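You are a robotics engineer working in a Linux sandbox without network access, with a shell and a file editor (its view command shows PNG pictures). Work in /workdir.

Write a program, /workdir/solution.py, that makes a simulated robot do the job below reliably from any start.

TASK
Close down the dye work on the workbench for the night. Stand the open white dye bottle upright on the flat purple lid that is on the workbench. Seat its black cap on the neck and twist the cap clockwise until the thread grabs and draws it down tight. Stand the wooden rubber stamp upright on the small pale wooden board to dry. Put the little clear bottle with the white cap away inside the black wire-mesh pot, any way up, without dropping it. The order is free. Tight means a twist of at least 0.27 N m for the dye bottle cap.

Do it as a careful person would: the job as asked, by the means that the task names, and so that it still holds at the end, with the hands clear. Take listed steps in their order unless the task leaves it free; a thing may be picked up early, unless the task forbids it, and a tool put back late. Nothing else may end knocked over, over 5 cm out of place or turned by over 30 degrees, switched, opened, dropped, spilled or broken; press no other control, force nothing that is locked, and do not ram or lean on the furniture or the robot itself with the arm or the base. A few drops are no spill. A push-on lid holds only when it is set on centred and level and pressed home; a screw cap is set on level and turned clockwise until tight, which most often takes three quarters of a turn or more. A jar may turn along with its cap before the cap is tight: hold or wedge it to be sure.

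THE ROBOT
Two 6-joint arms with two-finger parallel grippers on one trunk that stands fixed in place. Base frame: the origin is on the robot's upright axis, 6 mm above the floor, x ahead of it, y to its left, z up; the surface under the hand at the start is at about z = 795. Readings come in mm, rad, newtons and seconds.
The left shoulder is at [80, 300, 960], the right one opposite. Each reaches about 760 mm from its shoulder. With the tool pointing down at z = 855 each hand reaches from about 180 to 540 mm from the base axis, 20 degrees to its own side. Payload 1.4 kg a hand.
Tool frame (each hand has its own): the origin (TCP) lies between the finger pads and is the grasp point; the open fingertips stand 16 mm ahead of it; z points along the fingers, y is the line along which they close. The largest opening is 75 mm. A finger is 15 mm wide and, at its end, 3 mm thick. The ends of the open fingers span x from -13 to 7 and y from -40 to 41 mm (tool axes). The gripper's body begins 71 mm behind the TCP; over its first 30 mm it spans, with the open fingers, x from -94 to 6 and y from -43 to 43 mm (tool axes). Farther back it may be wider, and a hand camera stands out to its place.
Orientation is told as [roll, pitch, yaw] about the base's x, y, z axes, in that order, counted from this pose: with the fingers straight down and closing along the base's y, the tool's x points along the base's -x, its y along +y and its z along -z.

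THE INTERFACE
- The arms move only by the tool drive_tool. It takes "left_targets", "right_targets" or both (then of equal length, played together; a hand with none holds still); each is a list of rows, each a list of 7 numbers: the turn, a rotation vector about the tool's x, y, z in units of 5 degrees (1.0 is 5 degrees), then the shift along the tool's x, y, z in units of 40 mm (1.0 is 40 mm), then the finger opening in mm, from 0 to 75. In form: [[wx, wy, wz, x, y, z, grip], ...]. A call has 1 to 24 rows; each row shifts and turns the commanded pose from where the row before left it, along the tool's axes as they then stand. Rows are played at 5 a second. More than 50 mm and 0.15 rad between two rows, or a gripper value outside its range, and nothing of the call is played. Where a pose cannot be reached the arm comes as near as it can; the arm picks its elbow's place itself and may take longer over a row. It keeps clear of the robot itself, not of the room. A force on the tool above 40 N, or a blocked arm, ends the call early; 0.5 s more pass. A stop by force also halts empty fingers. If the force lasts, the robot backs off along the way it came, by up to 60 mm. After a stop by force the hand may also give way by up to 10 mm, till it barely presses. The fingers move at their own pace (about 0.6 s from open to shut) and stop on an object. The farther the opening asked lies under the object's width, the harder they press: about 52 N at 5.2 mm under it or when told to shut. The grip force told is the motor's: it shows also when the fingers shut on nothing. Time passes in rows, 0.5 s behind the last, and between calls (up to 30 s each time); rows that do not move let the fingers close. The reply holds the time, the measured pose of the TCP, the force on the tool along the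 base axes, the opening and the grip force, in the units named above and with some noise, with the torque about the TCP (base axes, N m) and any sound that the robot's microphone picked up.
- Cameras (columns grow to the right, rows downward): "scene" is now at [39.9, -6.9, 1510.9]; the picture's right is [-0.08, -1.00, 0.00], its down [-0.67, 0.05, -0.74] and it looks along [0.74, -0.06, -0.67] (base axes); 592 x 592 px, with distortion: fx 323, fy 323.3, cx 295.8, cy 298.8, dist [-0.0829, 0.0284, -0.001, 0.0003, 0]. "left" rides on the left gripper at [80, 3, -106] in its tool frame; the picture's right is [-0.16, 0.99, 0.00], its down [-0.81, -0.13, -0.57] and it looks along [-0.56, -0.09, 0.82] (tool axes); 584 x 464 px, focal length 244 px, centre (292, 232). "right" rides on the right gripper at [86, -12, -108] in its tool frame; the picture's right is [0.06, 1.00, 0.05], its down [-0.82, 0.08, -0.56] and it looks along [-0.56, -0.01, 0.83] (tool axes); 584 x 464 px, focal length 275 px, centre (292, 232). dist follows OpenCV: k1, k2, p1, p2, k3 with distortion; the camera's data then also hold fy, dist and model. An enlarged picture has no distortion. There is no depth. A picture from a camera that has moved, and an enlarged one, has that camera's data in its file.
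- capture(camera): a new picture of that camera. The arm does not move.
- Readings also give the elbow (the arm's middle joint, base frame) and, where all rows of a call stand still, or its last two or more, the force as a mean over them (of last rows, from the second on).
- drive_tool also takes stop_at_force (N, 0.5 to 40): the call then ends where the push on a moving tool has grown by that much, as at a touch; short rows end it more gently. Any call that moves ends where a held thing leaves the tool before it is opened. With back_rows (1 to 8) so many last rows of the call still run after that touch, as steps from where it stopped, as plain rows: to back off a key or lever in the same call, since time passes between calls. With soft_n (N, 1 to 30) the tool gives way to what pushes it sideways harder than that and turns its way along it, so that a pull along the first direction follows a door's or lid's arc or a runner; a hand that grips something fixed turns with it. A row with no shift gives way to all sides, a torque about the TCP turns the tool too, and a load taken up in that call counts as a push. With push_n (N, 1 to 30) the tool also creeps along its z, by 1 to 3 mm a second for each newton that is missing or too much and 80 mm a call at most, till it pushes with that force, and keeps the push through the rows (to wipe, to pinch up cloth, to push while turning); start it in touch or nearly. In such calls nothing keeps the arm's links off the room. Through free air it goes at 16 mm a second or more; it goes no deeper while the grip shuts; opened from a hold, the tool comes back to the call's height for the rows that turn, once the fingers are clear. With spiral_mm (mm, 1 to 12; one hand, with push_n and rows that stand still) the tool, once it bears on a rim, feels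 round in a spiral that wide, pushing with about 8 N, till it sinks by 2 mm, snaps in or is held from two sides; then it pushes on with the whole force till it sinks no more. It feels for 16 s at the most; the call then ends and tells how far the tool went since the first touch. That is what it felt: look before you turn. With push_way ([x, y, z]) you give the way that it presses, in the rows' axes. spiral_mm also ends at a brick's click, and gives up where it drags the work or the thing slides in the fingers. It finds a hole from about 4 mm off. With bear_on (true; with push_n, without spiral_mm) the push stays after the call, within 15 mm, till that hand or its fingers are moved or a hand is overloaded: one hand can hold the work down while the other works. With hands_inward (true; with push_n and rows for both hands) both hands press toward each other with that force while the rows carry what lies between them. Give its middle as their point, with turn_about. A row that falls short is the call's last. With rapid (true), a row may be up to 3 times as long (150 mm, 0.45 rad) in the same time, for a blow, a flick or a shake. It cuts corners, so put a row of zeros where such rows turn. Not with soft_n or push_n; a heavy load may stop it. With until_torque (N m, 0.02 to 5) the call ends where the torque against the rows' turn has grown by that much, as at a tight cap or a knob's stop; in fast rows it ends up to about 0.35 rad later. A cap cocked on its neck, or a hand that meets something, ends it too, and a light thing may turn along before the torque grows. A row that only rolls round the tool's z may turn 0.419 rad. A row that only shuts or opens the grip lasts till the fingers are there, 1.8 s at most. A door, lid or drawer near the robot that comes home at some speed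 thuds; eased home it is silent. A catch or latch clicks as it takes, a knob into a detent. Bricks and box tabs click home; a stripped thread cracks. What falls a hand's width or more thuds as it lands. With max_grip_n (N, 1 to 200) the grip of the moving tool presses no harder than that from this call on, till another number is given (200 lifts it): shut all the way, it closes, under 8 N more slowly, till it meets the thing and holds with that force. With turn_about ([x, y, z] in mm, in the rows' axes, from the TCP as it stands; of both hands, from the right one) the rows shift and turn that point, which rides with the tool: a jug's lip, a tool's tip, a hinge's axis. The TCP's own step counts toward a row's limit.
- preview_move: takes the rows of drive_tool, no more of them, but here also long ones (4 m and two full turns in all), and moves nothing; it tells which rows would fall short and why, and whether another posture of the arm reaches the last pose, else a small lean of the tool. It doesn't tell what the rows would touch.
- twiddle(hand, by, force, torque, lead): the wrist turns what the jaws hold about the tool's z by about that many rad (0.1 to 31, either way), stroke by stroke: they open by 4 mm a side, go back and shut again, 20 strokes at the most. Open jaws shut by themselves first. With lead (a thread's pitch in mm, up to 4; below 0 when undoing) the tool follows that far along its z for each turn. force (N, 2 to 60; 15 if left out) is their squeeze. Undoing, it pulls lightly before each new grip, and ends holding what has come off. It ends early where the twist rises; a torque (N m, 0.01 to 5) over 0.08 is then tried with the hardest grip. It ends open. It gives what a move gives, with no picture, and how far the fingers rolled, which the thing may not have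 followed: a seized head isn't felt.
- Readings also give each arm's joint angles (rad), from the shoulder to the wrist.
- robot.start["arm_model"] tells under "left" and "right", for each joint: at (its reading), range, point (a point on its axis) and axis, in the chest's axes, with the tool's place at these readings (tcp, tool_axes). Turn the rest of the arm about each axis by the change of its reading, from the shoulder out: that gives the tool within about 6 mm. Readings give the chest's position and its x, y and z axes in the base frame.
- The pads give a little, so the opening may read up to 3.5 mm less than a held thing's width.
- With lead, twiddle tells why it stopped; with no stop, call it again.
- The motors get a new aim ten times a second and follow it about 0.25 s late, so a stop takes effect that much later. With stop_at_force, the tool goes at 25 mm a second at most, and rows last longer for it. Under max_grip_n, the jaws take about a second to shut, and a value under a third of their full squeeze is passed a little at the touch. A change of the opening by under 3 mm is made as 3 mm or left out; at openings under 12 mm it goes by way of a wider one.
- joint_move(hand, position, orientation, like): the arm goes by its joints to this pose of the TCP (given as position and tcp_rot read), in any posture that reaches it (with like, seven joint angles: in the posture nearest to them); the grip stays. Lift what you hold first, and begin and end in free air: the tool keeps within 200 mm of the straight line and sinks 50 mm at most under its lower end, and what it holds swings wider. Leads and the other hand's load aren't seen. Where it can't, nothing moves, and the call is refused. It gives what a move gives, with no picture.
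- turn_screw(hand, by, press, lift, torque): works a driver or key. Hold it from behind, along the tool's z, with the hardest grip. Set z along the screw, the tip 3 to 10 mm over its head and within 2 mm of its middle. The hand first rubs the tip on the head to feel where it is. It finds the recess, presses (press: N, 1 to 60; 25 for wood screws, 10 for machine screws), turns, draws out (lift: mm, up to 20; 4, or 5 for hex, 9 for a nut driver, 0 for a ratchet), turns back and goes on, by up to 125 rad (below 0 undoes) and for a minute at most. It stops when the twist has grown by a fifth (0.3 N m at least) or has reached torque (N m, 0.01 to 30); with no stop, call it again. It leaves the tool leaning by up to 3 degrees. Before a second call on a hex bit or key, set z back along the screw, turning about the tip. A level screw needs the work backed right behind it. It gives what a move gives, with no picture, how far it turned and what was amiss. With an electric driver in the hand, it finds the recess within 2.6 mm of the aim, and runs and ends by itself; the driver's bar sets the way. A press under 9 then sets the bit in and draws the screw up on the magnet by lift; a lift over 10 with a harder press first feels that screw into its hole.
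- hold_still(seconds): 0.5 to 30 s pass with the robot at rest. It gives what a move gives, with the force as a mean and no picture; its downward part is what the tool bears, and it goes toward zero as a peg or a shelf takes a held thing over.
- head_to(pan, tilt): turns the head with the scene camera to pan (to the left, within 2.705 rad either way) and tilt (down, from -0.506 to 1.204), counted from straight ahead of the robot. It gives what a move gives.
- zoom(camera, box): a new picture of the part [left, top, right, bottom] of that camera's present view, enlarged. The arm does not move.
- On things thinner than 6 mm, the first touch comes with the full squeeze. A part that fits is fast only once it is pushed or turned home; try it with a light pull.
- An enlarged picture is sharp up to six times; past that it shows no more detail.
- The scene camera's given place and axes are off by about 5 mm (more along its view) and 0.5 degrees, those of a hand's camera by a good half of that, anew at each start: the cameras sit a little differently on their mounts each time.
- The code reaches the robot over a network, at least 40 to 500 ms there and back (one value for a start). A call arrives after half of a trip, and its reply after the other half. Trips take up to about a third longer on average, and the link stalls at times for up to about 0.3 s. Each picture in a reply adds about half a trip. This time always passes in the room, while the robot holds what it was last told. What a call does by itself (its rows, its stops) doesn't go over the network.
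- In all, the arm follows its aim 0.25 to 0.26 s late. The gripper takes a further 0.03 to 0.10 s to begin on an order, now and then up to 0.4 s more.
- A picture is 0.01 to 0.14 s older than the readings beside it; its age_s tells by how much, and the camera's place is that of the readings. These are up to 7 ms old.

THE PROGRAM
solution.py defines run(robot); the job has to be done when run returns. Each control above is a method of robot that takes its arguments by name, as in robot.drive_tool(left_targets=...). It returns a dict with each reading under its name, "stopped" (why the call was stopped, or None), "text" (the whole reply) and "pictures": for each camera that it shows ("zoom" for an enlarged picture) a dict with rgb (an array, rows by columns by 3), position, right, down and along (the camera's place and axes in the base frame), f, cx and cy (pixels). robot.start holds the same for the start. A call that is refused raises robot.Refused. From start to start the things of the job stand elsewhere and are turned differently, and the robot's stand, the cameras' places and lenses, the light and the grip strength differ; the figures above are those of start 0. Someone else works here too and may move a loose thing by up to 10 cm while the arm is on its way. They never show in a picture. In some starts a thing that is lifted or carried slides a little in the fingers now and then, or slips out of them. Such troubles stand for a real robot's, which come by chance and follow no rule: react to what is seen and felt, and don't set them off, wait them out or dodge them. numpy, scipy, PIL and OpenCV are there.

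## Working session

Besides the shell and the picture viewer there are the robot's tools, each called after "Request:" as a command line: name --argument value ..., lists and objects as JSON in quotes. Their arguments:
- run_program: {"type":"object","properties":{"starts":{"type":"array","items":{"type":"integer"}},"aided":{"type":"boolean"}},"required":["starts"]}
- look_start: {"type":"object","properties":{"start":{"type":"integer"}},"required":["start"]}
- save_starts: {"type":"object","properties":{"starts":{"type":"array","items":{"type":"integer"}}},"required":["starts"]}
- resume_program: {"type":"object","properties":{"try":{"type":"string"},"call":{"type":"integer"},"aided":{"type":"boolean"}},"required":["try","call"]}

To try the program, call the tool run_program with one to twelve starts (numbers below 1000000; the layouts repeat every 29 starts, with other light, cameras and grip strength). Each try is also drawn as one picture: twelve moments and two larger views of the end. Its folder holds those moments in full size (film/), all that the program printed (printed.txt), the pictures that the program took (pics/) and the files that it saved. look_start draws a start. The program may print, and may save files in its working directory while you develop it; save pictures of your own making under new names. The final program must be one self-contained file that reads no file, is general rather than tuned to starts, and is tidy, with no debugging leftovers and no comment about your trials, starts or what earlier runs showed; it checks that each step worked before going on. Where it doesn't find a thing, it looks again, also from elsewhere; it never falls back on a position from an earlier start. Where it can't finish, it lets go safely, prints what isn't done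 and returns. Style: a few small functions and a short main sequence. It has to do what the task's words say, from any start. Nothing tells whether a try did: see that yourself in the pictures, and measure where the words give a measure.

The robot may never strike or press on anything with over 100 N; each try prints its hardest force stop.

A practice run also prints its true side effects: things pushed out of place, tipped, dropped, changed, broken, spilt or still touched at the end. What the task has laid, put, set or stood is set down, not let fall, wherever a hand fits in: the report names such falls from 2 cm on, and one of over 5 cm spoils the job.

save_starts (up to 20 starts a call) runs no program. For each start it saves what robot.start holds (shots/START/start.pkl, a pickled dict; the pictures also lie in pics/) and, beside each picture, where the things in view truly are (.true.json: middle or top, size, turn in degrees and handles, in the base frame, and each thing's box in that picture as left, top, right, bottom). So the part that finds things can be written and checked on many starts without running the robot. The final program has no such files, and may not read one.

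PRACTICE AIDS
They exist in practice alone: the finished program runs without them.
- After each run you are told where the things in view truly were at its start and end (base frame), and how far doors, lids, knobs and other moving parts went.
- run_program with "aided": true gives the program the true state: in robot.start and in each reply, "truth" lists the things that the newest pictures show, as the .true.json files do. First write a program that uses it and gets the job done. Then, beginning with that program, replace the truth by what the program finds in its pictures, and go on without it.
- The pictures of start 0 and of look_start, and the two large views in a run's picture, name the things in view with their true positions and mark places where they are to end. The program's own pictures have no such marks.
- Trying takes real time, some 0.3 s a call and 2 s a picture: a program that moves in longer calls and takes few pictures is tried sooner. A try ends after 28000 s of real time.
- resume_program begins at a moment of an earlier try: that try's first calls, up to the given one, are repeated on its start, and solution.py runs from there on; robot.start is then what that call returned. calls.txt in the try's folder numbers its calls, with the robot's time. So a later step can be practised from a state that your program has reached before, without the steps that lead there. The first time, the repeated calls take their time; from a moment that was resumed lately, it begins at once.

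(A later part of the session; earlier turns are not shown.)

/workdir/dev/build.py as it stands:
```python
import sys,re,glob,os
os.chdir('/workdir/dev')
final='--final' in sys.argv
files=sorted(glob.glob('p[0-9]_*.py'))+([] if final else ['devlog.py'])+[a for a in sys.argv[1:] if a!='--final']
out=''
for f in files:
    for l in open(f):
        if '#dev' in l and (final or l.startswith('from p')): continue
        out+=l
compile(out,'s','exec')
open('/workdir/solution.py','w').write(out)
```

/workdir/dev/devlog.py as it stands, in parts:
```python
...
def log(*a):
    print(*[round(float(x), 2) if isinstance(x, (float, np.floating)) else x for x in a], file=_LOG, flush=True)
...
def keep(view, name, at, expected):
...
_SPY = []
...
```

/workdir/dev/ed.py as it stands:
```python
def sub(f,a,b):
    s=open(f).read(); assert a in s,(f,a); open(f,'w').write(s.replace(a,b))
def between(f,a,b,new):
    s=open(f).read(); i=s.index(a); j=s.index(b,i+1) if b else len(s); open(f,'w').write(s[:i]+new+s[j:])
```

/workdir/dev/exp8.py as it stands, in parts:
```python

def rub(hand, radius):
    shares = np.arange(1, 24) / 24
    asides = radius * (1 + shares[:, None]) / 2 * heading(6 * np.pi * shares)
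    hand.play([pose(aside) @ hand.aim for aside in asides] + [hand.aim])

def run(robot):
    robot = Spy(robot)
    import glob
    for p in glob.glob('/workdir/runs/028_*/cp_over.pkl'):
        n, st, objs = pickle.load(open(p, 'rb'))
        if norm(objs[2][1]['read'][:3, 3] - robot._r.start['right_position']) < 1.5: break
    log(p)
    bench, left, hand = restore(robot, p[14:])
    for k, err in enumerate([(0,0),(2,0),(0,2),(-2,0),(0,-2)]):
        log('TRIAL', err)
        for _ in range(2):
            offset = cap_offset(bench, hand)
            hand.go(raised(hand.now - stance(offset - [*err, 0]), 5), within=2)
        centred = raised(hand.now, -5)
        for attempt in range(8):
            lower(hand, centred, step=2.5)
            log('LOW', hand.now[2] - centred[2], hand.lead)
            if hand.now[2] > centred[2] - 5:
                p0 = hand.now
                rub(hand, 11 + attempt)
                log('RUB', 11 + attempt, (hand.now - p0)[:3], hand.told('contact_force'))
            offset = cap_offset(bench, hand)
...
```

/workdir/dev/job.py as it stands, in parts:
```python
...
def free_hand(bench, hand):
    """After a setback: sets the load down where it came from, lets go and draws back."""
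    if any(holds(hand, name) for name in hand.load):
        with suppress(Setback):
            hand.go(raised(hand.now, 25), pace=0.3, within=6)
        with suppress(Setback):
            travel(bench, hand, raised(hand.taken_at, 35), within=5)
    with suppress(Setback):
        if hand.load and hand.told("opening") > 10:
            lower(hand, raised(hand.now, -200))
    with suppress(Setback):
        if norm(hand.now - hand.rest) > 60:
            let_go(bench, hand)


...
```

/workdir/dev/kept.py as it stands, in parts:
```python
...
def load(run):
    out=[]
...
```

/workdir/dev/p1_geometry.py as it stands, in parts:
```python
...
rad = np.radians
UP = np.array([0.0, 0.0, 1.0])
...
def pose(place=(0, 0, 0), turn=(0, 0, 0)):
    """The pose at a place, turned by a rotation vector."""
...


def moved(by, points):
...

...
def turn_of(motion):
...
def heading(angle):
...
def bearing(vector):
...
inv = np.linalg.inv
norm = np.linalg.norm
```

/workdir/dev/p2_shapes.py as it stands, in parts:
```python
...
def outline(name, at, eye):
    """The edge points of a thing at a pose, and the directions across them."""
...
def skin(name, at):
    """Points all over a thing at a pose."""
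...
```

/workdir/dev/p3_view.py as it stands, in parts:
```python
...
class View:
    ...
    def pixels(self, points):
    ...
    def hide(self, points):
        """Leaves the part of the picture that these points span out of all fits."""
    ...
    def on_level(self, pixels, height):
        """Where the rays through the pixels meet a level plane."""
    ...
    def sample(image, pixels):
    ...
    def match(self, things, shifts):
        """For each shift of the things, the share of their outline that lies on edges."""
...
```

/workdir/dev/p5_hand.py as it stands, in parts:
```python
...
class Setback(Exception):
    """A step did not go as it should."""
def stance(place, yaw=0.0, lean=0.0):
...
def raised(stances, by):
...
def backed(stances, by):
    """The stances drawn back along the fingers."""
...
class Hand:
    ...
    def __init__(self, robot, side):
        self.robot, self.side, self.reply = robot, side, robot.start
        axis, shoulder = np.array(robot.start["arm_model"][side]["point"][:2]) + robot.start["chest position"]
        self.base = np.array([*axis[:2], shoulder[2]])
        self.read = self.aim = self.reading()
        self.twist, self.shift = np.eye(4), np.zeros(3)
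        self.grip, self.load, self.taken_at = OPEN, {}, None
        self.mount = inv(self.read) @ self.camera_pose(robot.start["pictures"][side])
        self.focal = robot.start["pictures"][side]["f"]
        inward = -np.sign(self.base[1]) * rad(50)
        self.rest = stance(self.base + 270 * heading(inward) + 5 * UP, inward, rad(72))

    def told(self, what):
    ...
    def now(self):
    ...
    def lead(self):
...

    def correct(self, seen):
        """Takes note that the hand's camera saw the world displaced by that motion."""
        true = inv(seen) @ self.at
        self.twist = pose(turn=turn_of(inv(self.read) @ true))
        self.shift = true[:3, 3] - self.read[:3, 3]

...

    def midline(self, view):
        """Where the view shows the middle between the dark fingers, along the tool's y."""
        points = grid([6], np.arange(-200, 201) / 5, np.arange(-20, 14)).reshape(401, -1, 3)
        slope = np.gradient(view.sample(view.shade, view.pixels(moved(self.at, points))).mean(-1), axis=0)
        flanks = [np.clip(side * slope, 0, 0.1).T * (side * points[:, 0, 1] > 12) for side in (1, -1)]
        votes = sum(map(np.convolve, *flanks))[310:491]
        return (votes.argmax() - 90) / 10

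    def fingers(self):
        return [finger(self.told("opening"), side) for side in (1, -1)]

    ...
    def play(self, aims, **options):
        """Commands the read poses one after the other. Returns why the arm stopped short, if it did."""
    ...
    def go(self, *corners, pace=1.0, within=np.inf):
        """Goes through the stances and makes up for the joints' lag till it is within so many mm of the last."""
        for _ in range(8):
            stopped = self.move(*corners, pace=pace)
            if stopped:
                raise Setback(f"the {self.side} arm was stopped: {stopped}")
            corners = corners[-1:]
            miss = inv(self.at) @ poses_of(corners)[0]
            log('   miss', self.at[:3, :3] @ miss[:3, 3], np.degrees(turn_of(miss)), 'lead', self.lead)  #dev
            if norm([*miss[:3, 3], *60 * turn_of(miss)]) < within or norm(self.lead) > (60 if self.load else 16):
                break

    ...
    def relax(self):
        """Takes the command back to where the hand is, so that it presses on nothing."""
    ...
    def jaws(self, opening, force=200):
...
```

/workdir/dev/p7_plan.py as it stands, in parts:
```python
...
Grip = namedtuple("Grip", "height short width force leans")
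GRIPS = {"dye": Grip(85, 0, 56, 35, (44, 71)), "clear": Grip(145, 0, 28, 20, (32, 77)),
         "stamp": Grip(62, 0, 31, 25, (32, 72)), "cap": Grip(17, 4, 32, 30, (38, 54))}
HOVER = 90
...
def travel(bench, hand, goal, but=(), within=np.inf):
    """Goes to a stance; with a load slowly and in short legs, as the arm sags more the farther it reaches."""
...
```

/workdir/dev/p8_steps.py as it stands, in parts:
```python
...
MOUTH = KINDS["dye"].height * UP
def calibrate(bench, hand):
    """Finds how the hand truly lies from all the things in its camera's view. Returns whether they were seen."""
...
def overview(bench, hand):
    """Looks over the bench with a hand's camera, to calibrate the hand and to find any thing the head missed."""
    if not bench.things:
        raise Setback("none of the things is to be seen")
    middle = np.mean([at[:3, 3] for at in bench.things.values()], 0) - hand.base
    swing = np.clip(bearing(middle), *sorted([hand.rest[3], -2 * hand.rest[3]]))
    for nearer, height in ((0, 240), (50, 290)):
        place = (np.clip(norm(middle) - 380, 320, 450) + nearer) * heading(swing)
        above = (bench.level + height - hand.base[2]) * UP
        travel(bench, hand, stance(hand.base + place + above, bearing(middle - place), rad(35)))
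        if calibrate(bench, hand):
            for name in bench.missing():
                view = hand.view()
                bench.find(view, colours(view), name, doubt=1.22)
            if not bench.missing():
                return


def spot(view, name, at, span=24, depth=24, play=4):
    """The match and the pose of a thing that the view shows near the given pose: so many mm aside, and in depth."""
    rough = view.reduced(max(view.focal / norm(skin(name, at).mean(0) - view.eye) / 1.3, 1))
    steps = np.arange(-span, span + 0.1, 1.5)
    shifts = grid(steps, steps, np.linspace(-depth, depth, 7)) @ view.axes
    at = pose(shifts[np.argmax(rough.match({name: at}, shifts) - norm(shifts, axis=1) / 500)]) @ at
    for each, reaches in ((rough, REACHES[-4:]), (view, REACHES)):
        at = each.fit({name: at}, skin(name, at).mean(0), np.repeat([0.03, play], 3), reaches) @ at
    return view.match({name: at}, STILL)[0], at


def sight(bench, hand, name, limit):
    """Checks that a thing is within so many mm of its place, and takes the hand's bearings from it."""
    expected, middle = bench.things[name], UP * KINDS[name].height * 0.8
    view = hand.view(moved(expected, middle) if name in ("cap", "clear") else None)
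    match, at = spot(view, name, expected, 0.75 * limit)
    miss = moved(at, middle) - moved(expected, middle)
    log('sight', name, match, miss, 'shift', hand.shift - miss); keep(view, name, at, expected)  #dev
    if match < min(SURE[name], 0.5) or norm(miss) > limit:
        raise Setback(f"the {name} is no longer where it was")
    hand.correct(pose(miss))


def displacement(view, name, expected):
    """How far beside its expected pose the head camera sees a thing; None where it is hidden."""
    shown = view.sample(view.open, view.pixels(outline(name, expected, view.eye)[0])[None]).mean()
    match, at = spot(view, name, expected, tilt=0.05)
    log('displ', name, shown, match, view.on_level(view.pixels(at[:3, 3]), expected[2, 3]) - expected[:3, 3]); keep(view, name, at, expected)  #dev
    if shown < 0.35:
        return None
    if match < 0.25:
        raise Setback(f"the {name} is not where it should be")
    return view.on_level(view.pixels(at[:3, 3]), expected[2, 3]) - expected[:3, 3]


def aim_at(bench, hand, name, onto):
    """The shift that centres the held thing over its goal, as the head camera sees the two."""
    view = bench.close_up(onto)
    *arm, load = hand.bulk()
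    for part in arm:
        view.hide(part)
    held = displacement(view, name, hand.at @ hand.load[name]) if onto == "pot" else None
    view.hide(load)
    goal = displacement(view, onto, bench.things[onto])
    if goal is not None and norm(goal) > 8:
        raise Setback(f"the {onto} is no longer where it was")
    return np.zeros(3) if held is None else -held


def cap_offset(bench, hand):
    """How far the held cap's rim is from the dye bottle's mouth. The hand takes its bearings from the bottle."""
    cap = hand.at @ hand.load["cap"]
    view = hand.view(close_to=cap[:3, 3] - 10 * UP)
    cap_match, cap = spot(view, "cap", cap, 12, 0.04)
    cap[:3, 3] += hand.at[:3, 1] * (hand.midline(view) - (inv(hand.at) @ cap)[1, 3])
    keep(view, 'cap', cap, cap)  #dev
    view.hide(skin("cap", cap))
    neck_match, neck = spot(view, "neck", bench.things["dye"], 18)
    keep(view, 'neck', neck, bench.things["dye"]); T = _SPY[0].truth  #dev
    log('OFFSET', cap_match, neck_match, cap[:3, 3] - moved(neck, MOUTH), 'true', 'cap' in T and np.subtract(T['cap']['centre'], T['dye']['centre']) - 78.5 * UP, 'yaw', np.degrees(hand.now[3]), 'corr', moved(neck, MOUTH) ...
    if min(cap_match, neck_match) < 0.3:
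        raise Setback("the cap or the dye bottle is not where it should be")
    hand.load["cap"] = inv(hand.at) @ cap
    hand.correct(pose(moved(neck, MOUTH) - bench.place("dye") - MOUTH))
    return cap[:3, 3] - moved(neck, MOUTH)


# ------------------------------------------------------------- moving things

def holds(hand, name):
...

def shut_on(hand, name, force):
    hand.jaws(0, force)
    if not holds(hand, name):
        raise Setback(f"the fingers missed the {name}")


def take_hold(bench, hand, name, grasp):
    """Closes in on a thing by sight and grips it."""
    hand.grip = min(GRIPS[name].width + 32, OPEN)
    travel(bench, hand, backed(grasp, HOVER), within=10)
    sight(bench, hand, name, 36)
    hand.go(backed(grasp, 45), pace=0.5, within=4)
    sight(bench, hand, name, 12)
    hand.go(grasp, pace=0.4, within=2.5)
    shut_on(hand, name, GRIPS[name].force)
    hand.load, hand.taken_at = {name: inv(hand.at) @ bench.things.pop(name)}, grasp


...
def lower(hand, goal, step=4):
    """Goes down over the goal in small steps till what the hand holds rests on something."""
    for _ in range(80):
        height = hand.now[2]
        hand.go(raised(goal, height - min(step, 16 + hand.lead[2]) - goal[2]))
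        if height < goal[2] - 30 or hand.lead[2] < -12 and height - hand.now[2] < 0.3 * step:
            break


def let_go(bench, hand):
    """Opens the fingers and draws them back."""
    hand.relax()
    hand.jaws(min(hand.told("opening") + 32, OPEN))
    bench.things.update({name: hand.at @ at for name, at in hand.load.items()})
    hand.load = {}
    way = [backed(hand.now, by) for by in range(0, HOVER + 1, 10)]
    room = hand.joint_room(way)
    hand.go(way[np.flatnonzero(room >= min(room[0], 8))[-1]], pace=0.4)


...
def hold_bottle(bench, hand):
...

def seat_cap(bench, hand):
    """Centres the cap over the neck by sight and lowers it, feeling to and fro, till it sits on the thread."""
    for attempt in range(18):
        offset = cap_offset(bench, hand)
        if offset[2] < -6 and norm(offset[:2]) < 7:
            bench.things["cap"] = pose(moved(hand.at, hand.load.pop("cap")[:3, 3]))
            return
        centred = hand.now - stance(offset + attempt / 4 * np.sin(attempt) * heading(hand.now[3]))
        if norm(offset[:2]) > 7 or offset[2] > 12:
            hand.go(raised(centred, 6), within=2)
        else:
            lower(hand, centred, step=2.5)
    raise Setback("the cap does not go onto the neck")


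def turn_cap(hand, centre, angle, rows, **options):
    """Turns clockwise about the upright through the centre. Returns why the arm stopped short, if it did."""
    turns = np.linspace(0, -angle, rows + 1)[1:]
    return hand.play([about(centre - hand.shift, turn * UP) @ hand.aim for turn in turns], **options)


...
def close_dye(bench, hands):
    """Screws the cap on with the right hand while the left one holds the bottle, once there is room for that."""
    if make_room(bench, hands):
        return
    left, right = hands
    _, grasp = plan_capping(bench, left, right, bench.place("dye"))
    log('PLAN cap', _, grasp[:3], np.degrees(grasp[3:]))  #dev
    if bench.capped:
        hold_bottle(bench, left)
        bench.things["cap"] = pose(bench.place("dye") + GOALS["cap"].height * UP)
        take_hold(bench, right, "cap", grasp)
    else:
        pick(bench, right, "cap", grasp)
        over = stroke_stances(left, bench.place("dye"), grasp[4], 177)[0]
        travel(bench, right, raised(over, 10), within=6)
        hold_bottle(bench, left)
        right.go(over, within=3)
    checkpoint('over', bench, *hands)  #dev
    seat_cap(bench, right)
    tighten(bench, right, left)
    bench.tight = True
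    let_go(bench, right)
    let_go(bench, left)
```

```bash
cd /workdir/dev; ./lg 028_start138 "." 400 | awk '/PLAN cap/{c++} c==2' | sed "s/\['stops so far[^']*'//" | cut -c1-250 | head -32; grep -h "force stops" -r ../runs/*/printed.txt | head -3; for r in ../runs/02[3468]_*; do r=$(basename $r); ./lg $r "." 200 | awk '/PLAN cap None/{next} /PLAN cap/{c++} c==1' | awk -v r=$r '/^sight/{s++} s==2&&/miss/{n++; m=$2" "$3" "$4; l=$9" "$10" "$11} s==2&&/max_grip/{print r,n,"miss",m,"lead",l,"F",$12,$13,$14,"g",$20; exit}'; done
```

```text
PLAN cap 1.89 [178.3 -553.1 821.5] [-95.4 47. ]
travel right 7.04 [184. -488. 883.]
 #152 t329.5 r n24 [245.1 -449.8 882.4] [5.2 -46.3 -81.5] F [1.1 1.5 0.5] T [0.1 0.11 0.04] g 64.0 0.0 ]
 #153 t331.4 r n5 [192.4 -487.5 867.9] [4.1 -42.1 -102.6] F [-2.4 2. -1.2] T [-0.03 0.02 -0.02] g 64.0 0.1 ]
 miss [2. -2.4 3. ] [-0.4 0.1 0.8] lead [2.1 -1.2 1.7]
 #154 zoom right
sight cap 0.85 [-8.2 -9.2 9.2] shift [-1.8 11.6 2.8]
 #155 t333.8 r n5 [185. -533. 852.9] [5.8 -41.9 -104.4] F [-0.3 1.6 0.9] T [-0.01 0.05 -0.05] g 64.0 0.1 ]
 miss [-1.8 1.1 -3.5] [0. 0. -0.6] lead [0.4 -0.4 -1.8]
 #156 t335.2 r n3 [185.4 -533.1 850.5] [5.6 -41.9 -103.9] F [0.3 1.1 2.3] T [0.02 0.03 -0.01] g 64.0 0.1 ]
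 miss [-2.2 1.2 -1.1] [0.2 0. -0.2] lead [-1.8 0.8 -2.9]
 #157 zoom right
sight cap 0.82 [4. 4.6 -4.1] shift [-5.8 6.9 6.9]
 #158 t337.8 r n6 [182.6 -556.2 816.3] [4.6 -41.8 -102.4] F [0.6 9.6 11. ] T [-0.06 0.31 -0.45] g 63.8 0.0 ]
 miss [1.5 -3.9 -1.7] [0.3 -0.1 0.9] lead [-0.2 -3.1 -4.8]
 #159 t339.3 r n3 [182.6 -556.7 816.1] [4. -41.8 -102.3] F [-2.1 13.9 16.8] T [-0.06 0.5 -0.48] g 63.8 0.1 ]
 miss [1.5 -3.4 -1.5] [-0.2 -0.2 1. ] lead [1.3 -6.5 -6.3]
 #160 t340.7 r n3 [182.1 -556.6 814.6] [3.5 -41.7 -102.3] F [-1.1 20.9 23.9] T [-0.13 0.77 -0.79] g 63.8 0.1 ]
 miss [2. -3.5 0. ] [-0.7 -0.4 1. ] lead [3.4 -10. -6.2]
 #161 t342.2 r n3 [182.1 -556.7 814.1] [3.6 -41.5 -102.5] F [0. 21.6 24.6] T [-0.13 0.76 -0.81] g 63.8 0.0 ]
 miss [2. -3.4 0.5] [-0.7 -0.6 0.9] lead [5.5 -13.4 -5.5]
 #162 t343.6 r n3 [182.1 -556.8 814. ] [3.8 -41.4 -102.6] F [0.1 23.3 27.4] T [-0.16 0.8 -0.88] g 63.8 0.0 ]
 miss [2. -3.3 0.6] [-0.6 -0.6 0.8] lead [7.6 -16.7 -4.7]
 #163 t344.7 r n4 [180.3 -556.3 816.1] [2.9 -41.8 -102.4] F [-0.3 1.5 4. ] T [0.06 0.01 -0.02] g 59.0 0.4 {'max_grip_n': 30}  'stopped in row 1 (right hand): the force on the tool passed its limit at 52 N (the readings are from after the stop); the c
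SETBACK the fingers missed the cap
 #164 capture left
 #165 capture right
 #166 capture scene
 #167 t348.2 r n1 [181.2 -557.3 815.8] [3.4 -41.7 -102.6] F [-0.8 1. 3. ] T [0.07 0.05 0.04] g 32.1 26.0 ]
 #168 t350.1 r n4 [183. -558.6 816.4] [4.1 -41.9 -103. ] F [1.1 1.4 1.5] T [0.02 0 -0.05] g 64.0 0.1 {'max_grip_n': 200} ]
 #169 t352.7 r n9 [184. -491.6 873. ] [4.1 -41.1 -102.7] F [-0.9 -1. 0.2] T [0.05 0 0.07] g 64.0 0.1 ]
 miss [5.3 -1.6 4.9] [-0.2 -0.8 0.7] lead [2.6 0.7 4.6]
023_start34 1 miss [-1.6 0.9 -0.5] lead [1.3 2.2 -2.1] F F [-0.6 -1.8 g g
023_start35 1 miss [-0.8 -0.9 0.3] lead lead [0.8 1.4 F [-4.1 0.9 0.9] g 32.3
023_start37 1 miss [-0.9 -0.4 -2.2] lead lead [1.5 -0.7 F [-7.1 -3.1 0.9] g 32.1
023_start38 4 miss [-1.7 -0.5 -2.8] lead [-5.6 0.1 -15.6] F [-4.3 -1.5 1.6] g 31.8
023_start39 6 miss [-2.6 -0.5 -1.5] lead [-11.7 1.1 -12.6] F [1.9 0. 1.1] g 31.6
023_start40 2 miss [-1. 0.4 -1. lead lead [0.3 2.5 F [-7. -0.9 0.1] g 31.6
023_start41 1 miss [0.4 0.1 -1.3] lead lead [3.7 -1.3 F [-3. -0.9 1.3] g 31.8
023_start54 4 miss [-0.7 -0.2 -3. lead lead [-0.2 1.6 F [-1. -1.1 2.9] g 32.3
024_start101 1 miss [-0.3 0.5 -0.2] lead [2. -3. 0.6] F [-1.4 2. 0.7] g 31.7
024_start104 5 miss [-1.7 -0.9 0.1] lead [-8.5 -4.2 -3. F [5.3 0.7 0. g g
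024_start105 1 miss [1.6 -1. -0.4] lead [4.3 -0. -2.8] F [-3.4 -0.7 1.6] g 30.8
024_start106 2 miss [-0. 0.7 -0. lead lead [0.6 0.1 F F [-2. 2.2 g g
024_start107 3 miss [-1.9 -0.5 0.6] lead [-2.9 0. -6.7] F [2.8 0.2 2.9] g 32.3
024_start108 1 miss [1.7 0.3 -0.8] lead [4.1 0.7 -2.5] F [1. 1. 1.2] g 32.2
024_start96 3 miss [-3.3 0.1 -3.2] lead [-10. 2.8 -16.7] F [-4. -1.6 1.5] g 31.5
026_start105 2 miss [0.8 -0.9 0.2] lead [4.8 -0.6 -2.1] F [-4.4 -1.3 1. g g
026_start110 1 miss [-0.2 2.1 -1.1] lead lead [0.5 -0.1 F F [-8.2 1.2 g g
026_start111 4 miss [0.2 -0.8 -0.2] lead [-4.7 1.5 -12.6] F [-0.8 -0.1 1. g g
026_start113 1 miss [0.2 0.2 -0.7] lead [-2.9 -1.7 -8.7] F F [-2. -0.8 g g
026_start115 4 miss [0.9 0.5 0.3] lead lead [-5.1 1.7 F [6.5 -0.8 0.7] g 31.6
026_start116 3 miss [1.4 -1.8 -3.2] lead [6. -7.3 -17.1] F [0.2 0.6 4.9] g 31.6
026_start125 1 miss [-0.6 0.5 -1.7] lead lead [-2.3 2.9 F [8.4 0. 2.8] g 31.7
026_start127 1 miss [0.7 0.9 -0.9] lead [0.5 3.1 -6. F [-6.7 -1.4 0.5] g 31.8
026_start135 1 miss [0.9 -0.5 -0.6] lead lead [2.1 -3.3 F F [-1.5 2.3 g g
028_start118 3 miss [0.1 -0.4 0.6] lead [-3.6 0.9 -8.2] F [1.6 0.5 1.1] g 31.9
028_start129 1 miss [-0.1 -0.2 -0.8] lead [3.2 -3. 1.5] F [-0.7 1.4 0.6] g 32.2
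028_start130 3 miss [-1.4 0.6 -0.9] lead [0.3 -1.7 -1.6] F [0.4 1.9 1.5] g 31.5
028_start131 2 miss [-0.6 0.6 -0.9] lead [-1.1 -1.7 -10.5] F F [-1.7 -1. g g
028_start132 1 miss [-1.2 -0.8 -1.6] lead lead [1.4 0.1 F ] F [-4.4 g 0.01]
028_start138  miss  lead  F F [0.7 0.9 g g
028_start140 4 miss [-3.1 -1.3 -1.2] lead lead [-13.1 -1.9 F [-0.2 -0.4 -0.6] g 30.0
028_start141 4 miss [-2.9 -0.4 -2.1] lead [-8.7 0.9 -14. F [5.3 -1.5 3. g g
```

```bash
cd /workdir/dev; cat > t33.py <<'E'
import glob,re,numpy as np
for d in sorted(glob.glob('/workdir/runs/02[3468]_start*')):
    out=[]
    for l in open(d+'/log.txt'):
        m=re.match(r'\s*#(\d+) t\S+ (.) n(\d+) \[(.*?)\] \[.*?\] F \[(.*?)\] T \[.*?\] g (\S+)',l)
        if m:
            F=np.array(m[5].split(),float); p=np.array(m[4].split(),float)
            if F[2]>7.5: out.append(f"#{m[1]}{m[2]}n{m[3]} r{np.hypot(p[0]-60,abs(p[1])-300 if (p[1]>0)==(m[2]=='l') else abs(p[1])+300):.0f} z{p[2]:.0f} F{F[2]:.0f} g{float(m[6]):.0f}")
    print(d[-8:],len(out),out[:5])
E
python3 t33.py | grep -v " 0 \[\]" | tr -d "'"
```

```text
start135 1 [#160rn1 r473 z957 F8 g32]
start138 6 [#158rn6 r284 z816 F11 g64, #159rn3 r284 z816 F17 g64, #160rn3 r284 z815 F24 g64, #161rn3 r284 z814 F25 g64, #162rn3 r284 z814 F27 g64]
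```

```bash
cd /workdir/dev; python3 - <<'E'
from ed import *
f='p8_steps.py'
between(f,'    swing = np.clip(bearing(middle)','        if calibrate(bench, hand):','''    middle = max(norm(middle[:2]), 700) * heading(bearing(middle))
    swing = np.clip(bearing(middle), *sorted([hand.rest[3], -2 * hand.rest[3]]))
    for nearer, height in ((0, 240), (50, 290)):
        place = (min(norm(middle) - 370, 450) + nearer) * heading(swing)
        above = (bench.level + height - hand.base[2]) * UP
        travel(bench, hand, stance(hand.base + place + above, bearing(middle - place), rad(35)))
''')
sub(f,'spot(view, name, expected, 0.75 * limit)','spot(view, name, expected, 0.75 * limit, 0.75 * limit)')
between(f,'def displacement(','def aim_at(','''def displacement(view, name, expected):
    """How far beside its expected pose the head camera sees a thing's foot; None where that is hidden."""
    points = outline(name, expected, view.eye)[0]
    shown = view.sample(view.open, view.pixels(points[points[:, 2] < expected[2, 3] + 60])[None]).mean()
    match, at = spot(view, name, expected, 24, 24)
    log('displ', name, shown, match, view.on_level(view.pixels(at[:3, 3]), expected[2, 3]) - expected[:3, 3]); keep(view, name, at, expected)  #dev
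    if shown < 0.6:
        return None
    if match < 0.25:
        raise Setback(f"the {name} is not where it should be")
    return view.on_level(view.pixels(at[:3, 3]), expected[2, 3]) - expected[:3, 3]


''')
sub(f,'def spot(view, name, at, span=24, depth=24, play=4):','def spot(view, name, at, span, depth):')
sub(f,'np.repeat([0.03, play], 3)','np.repeat([0.03, 4], 3)')
between(f,'def cap_offset(','# ------------------------------------------------------------- moving','''def cap_offset(bench, hand):
    """How far the held cap's rim is from the dye bottle's mouth. The hand takes its bearings from the bottle."""
    cap = hand.at @ hand.load["cap"]
    view = hand.view(close_to=cap[:3, 3] - 10 * UP)
    cap_match, cap = spot(view, "cap", cap, 15, 0)
    keep(view, 'cap', cap, cap)  #dev
    view.hide(skin("cap", cap))
    neck_match, neck = spot(view, "neck", bench.things["dye"], 18, 18)
    keep(view, 'neck', neck, bench.things["dye"]); T = _SPY[0].truth  #dev
    log('OFFSET', cap_match, neck_match, cap[:3, 3] - moved(neck, MOUTH), 'true', 'cap' in T and np.subtract(T['cap']['centre'], T['dye']['centre']) - 78.5 * UP, 'yaw', np.degrees(hand.now[3]), 'corr', moved(neck, MOUTH) - moved(bench.things["dye"], MOUTH))  #dev
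    if min(cap_match, neck_match) < 0.42:
        raise Setback("the cap or the dye bottle is not where it should be")
    hand.correct(pose(moved(neck, MOUTH) - bench.place("dye") - MOUTH))
    return cap[:3, 3] - moved(neck, MOUTH)


''')
sub(f,'''    hand.go(grasp, pace=0.4, within=2.5)
    shut_on(hand, name, GRIPS[name].force)
    hand.load, hand.taken_at = {name: inv(hand.at) @ bench.things.pop(name)}, grasp
''','''    hand.go(*(backed(grasp, by) for by in (12, 8, 4, 0)), pace=0.4, within=2.5)
    if hand.bears():
        hand.relax()
    shut_on(hand, name, GRIPS[name].force)
    hand.load, hand.taken = {name: inv(hand.at) @ bench.things.pop(name)}, (grasp, hand.shift)
''')
sub(f,'''        if height < goal[2] - 30 or hand.lead[2] < -12 and height - hand.now[2] < 0.3 * step:
            break
''','''        pressing = hand.lead[2] < -12 or hand.bears()
        if height < goal[2] - 30 or pressing and height - hand.now[2] < 0.3 * step:
            break


def set_down(hand, name, release, above):
    """Lowers the held thing to its goal; where it meets a rim on the way, tries again a little to each side."""
    for aside in (np.zeros(3), *-16 * heading(release[3] + np.arange(6) * np.pi / 3)):
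        hand.go(raised(release + stance(aside), above), pace=0.5, within=4)
        lower(hand, release + stance(aside))
        log('lowered', hand.now[2] - release[2])  #dev
        check_hold(hand, name)
        if abs(hand.now[2] - release[2]) < 22:
            return
        hand.go(raised(hand.now, 15), pace=0.3, within=6)
    raise Setback(f"the {name} does not come to rest at the right height")
''')
between(f,'def shut_on(','def take_hold','''def check_hold(hand, name):
    if not holds(hand, name):
        raise Setback(f"the {name} is not between the fingers")


def shut_on(hand, name, force):
    hand.jaws(0, force)
    check_hold(hand, name)


''')
between(f,'''    if not holds(hand, name):
        raise Setback(f"the {name} has slipped")''','    let_go(bench, hand)','''    check_hold(hand, name)
    if onto:
        hand.shift = hand.shift if shift is None else shift
        release = release + stance(aim_at(bench, hand, name, onto))
    set_down(hand, name, release, above - 5)
''')
between(f,'def seat_cap(','def turn_cap(','''def rub(hand, radius):
    """Leads the hand round in a level spiral. Friction holds it back, so it follows by a few mm only."""
    shares = np.arange(1, 24) / 24
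    spiral = radius * (1 + shares[:, None]) / 2 * heading(6 * np.pi * shares)
    hand.play([pose(aside) @ hand.aim for aside in spiral] + [hand.aim])


def seat_cap(bench, hand):
    """Centres the cap over the neck by sight, lowers it and rubs it on the rim till it sits on the thread."""
    for attempt in range(14):
        offset = cap_offset(bench, hand)
        near = norm(offset[:2]) < 5 and -15 < offset[2] < 12
        if near and offset[2] < -6:
            bench.things["cap"], hand.load = pose(bench.place("dye") + MOUTH + offset), {}
            return
        centred = hand.now - stance(offset)
        if near and attempt % 4:
            lower(hand, centred, step=2.5)
            if hand.now[2] > centred[2] - 6:
                rub(hand, 11 + attempt / 3)
        else:
            hand.go(raised(hand.now, max(6 - offset[2], 0)), raised(centred, 6), within=2)
    raise Setback("the cap does not go onto the neck")


''')
sub(f,'''        hold_bottle(bench, left)
        right.go(over, within=3)''','''        sight(bench, right, "dye", 44)
        right.go(over, within=4)
        hold_bottle(bench, left)''')
f='p5_hand.py'
between(f,'    def midline(','    def fingers(','')
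sub(f,'self.taken_at =','self.taken =')
sub(f,'''    def correct(self''','''    def bears(self):
        """Whether the hand presses down on something harder than the joints' friction explains."""
        return self.told("contact_force")[2] > 10

    def correct(self''')
sub(f,'''            if norm([*miss[:3, 3], *60 * turn_of(miss)]) < within or norm(self.lead) > (60 if self.load else 16):
''','''            held_back = self.bears() or norm(self.lead) > (60 if self.load else 16)
            if held_back or norm([*miss[:3, 3], *60 * turn_of(miss)]) < within:
''')
sub('p7_plan.py','Grip(17, 4,','Grip(18.5, 4,')
sub('job.py','''            travel(bench, hand, raised(hand.taken_at, 35), within=5)''','''            grasp, hand.shift = hand.taken
            travel(bench, hand, raised(grasp, 35), within=5)''')
E
grep -n "177\|150" p7_plan.py p8_steps.py; python3 build.py job.py; sed -n 1,200p sim.py | head -80
```

```text
p7_plan.py:102:def stroke_stances(holder, place, lean, height=150):
p7_plan.py:126:    places = bench.edge + grid([42, 56], np.arange(-1500, 1500, 20)) @ [bench.inward, np.cross(UP, bench.inward)]
p8_steps.py:311:        over = stroke_stances(left, bench.place("dye"), grasp[4], 177)[0]
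# kinematic dry run of the planner over layouts
import sys,builtins,time
from dbg import *
src=''.join(l for f in sorted(glob.glob('p[0-9]_*.py')) for l in open(f) if '#dev' not in l)
exec(src)
np.set_printoptions(precision=0,suppress=True,linewidth=200)
class Rb:
    def __init__(s,n): s.start=pickle.load(open(f'/workdir/shots/{n}/start.pkl','rb'))
    def head_to(s,**k): pass
REC={}; V=os.environ.get('V')
def rec(k,v): REC[k]=min(REC.get(k,999),v)
def go(self,*corners,pace=1,within=0):
    way=self.path([self.now,*corners],0.5); P=poses_of(way); f=np.vstack(self.fingers())
    pts=np.vstack([f,self.body()])@P[:,:3,:3].transpose(0,2,1)+P[:,None,:3,3]
    if V and (B.gap_to_things(pts,BUT).min()<20 or self.joint_room(way).min()<10): print('  ',self.side,list(self.load),way[-1,:3],np.degrees(way[-1,3:]),{n:int(B.gap_to_things(pts,B.things.keys()-{n}).min()) for n in B.things if B.gap_to_things(pts,B.things.keys()-{n}).min()<20},int(self.joint_room(way).min()))
    rec('gap',B.gap_to_things(pts,BUT).min()); rec('room',self.joint_room(way).min())
    if self.load:
        n,a=next(iter(self.load.items())); foot=(P@a)[:,:3,3]; rec('depth',B.depth(foot).min()); rec('-h',B.level-foot[:,2].max()); REC['len']=REC.get('len',0)+norm(way[-1,:3]-self.now[:3])
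    self.read=self.aim=P[-1]
Hand.go=go; Hand.relax=lambda s:None
Hand.told=lambda s,w:np.array(s.grip if w=='opening' else s.reply[s.side+'_'+w])
def jaws(s,o,f=0): s.grip=o
Hand.jaws=jaws
def shut_on(hand,name,force): hand.grip=GRIPS[name].width
sight=lambda *a:None; aim_at=lambda *a:np.zeros(3); lower=lambda hand,goal,step=4:hand.go(goal)
def seat_cap(bench,hand): hand.go(raised(hand.now,-27)); bench.things['cap']=hand.at@hand.load.pop('cap')
def tighten(bench,hand,holder): hand.go(hand.now-stance([0,0,0],STROKE))
def setup(n):
    global B
    r=Rb(n); B=Bench(r); B.__dict__.update(pickle.load(open('cache.pkl','rb'))[n%29])
    H=[Hand(r,s) for s in ('left','right')]
    for h in H: h.read=h.aim=poses_of(h.rest)[0]
    return H
def dry(n,order,shake=None):
    global BUT
    H=setup(n); out=[]
    if shake: shake(B)
    for name in order:
        for _ in range(3):
            if B.tight if name=='cap' else B.in_place(name): break
            REC.clear(); BUT={name,GOALS[name].onto}|({'cap'} if name=='dye' else set())
            close_dye(B,H) if name=='cap' else bring(B,H,name)
            for h in H:
                if norm(h.now-h.rest)>60: travel(B,h,h.rest)
            if B.tight: B.capped=True; B.things.pop('cap',0)
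            out.append(f"{name[:2]} g{REC['gap']:.0f} r{REC['room']:.0f} d{REC['depth']:.0f} h{-REC['-h']:.0f}")
    return out
if __name__=='__main__':
    order=sys.argv[1].split(',')
    have={int(os.path.basename(d))%29:int(os.path.basename(d)) for d in glob.glob('/workdir/shots/*')}
    for n in (map(int,sys.argv[2:]) if sys.argv[2:] else sorted(pickle.load(open('cache.pkl','rb')))):
        try: print(n,' | '.join(dry(have[n],order)),flush=True)
        except (Setback,KeyError) as e: print(n,'ERR',e)
```

```bash
cd /workdir/dev; python3 - <<'E'
from ed import *
f='p8_steps.py'
sub(f,'''def set_down(''','''def lift_off(hand, by):
    if hand.lead[2] < -8:
        hand.relax()
    hand.go(raised(hand.now, by), pace=0.3, within=4)


def set_down(''')
sub(f,'hand.go(raised(hand.now, 15), pace=0.3, within=6)','lift_off(hand, 15)')
sub(f,'''        else:
            hand.go(raised(hand.now, max(6 - offset[2], 0)), raised(centred, 6), within=2)
''','''        else:
            lift_off(hand, max(6 - offset[2], 0))
            hand.go(raised(centred, 6), within=2)
''')
sub('job.py','hand.go(raised(hand.now, 25), pace=0.3, within=6)','lift_off(hand, 25)')
sub('sim.py',"sight=lambda","check_hold=sight=lambda")
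E
python3 build.py job.py; time python3 sim.py stamp,cap,dye,clear 22 25 1 3
```

```text
22 st g50 r42 d69 h44 | ca g25 r50 d17 h67 | ca g13 r20 d19 h169 | dy g23 r49 d20 h61 | cl g12 r50 d123 h129
25 st g18 r6 d47 h45 | ca g30 r49 d42 h35 | ca g12 r21 d42 h183 | dy g109 r49 d42 h55 | cl g16 r17 d42 h129
1 st g31 r14 d85 h44 | ca g21 r52 d42 h35 | ca g20 r15 d42 h171 | dy g33 r23 d42 h55 | cl g42 r51 d39 h44 | cl g42 r52 d36 h131
3 st g46 r28 d129 h44 | ca g25 r14 d56 h48 | ca g34 r12 d56 h169 | dy g50 r22 d47 h61 | cl g38 r25 d60 h45 | cl g58 r54 d55 h129
real	0m27.598s
user	0m27.555s
sys	0m0.228s
```

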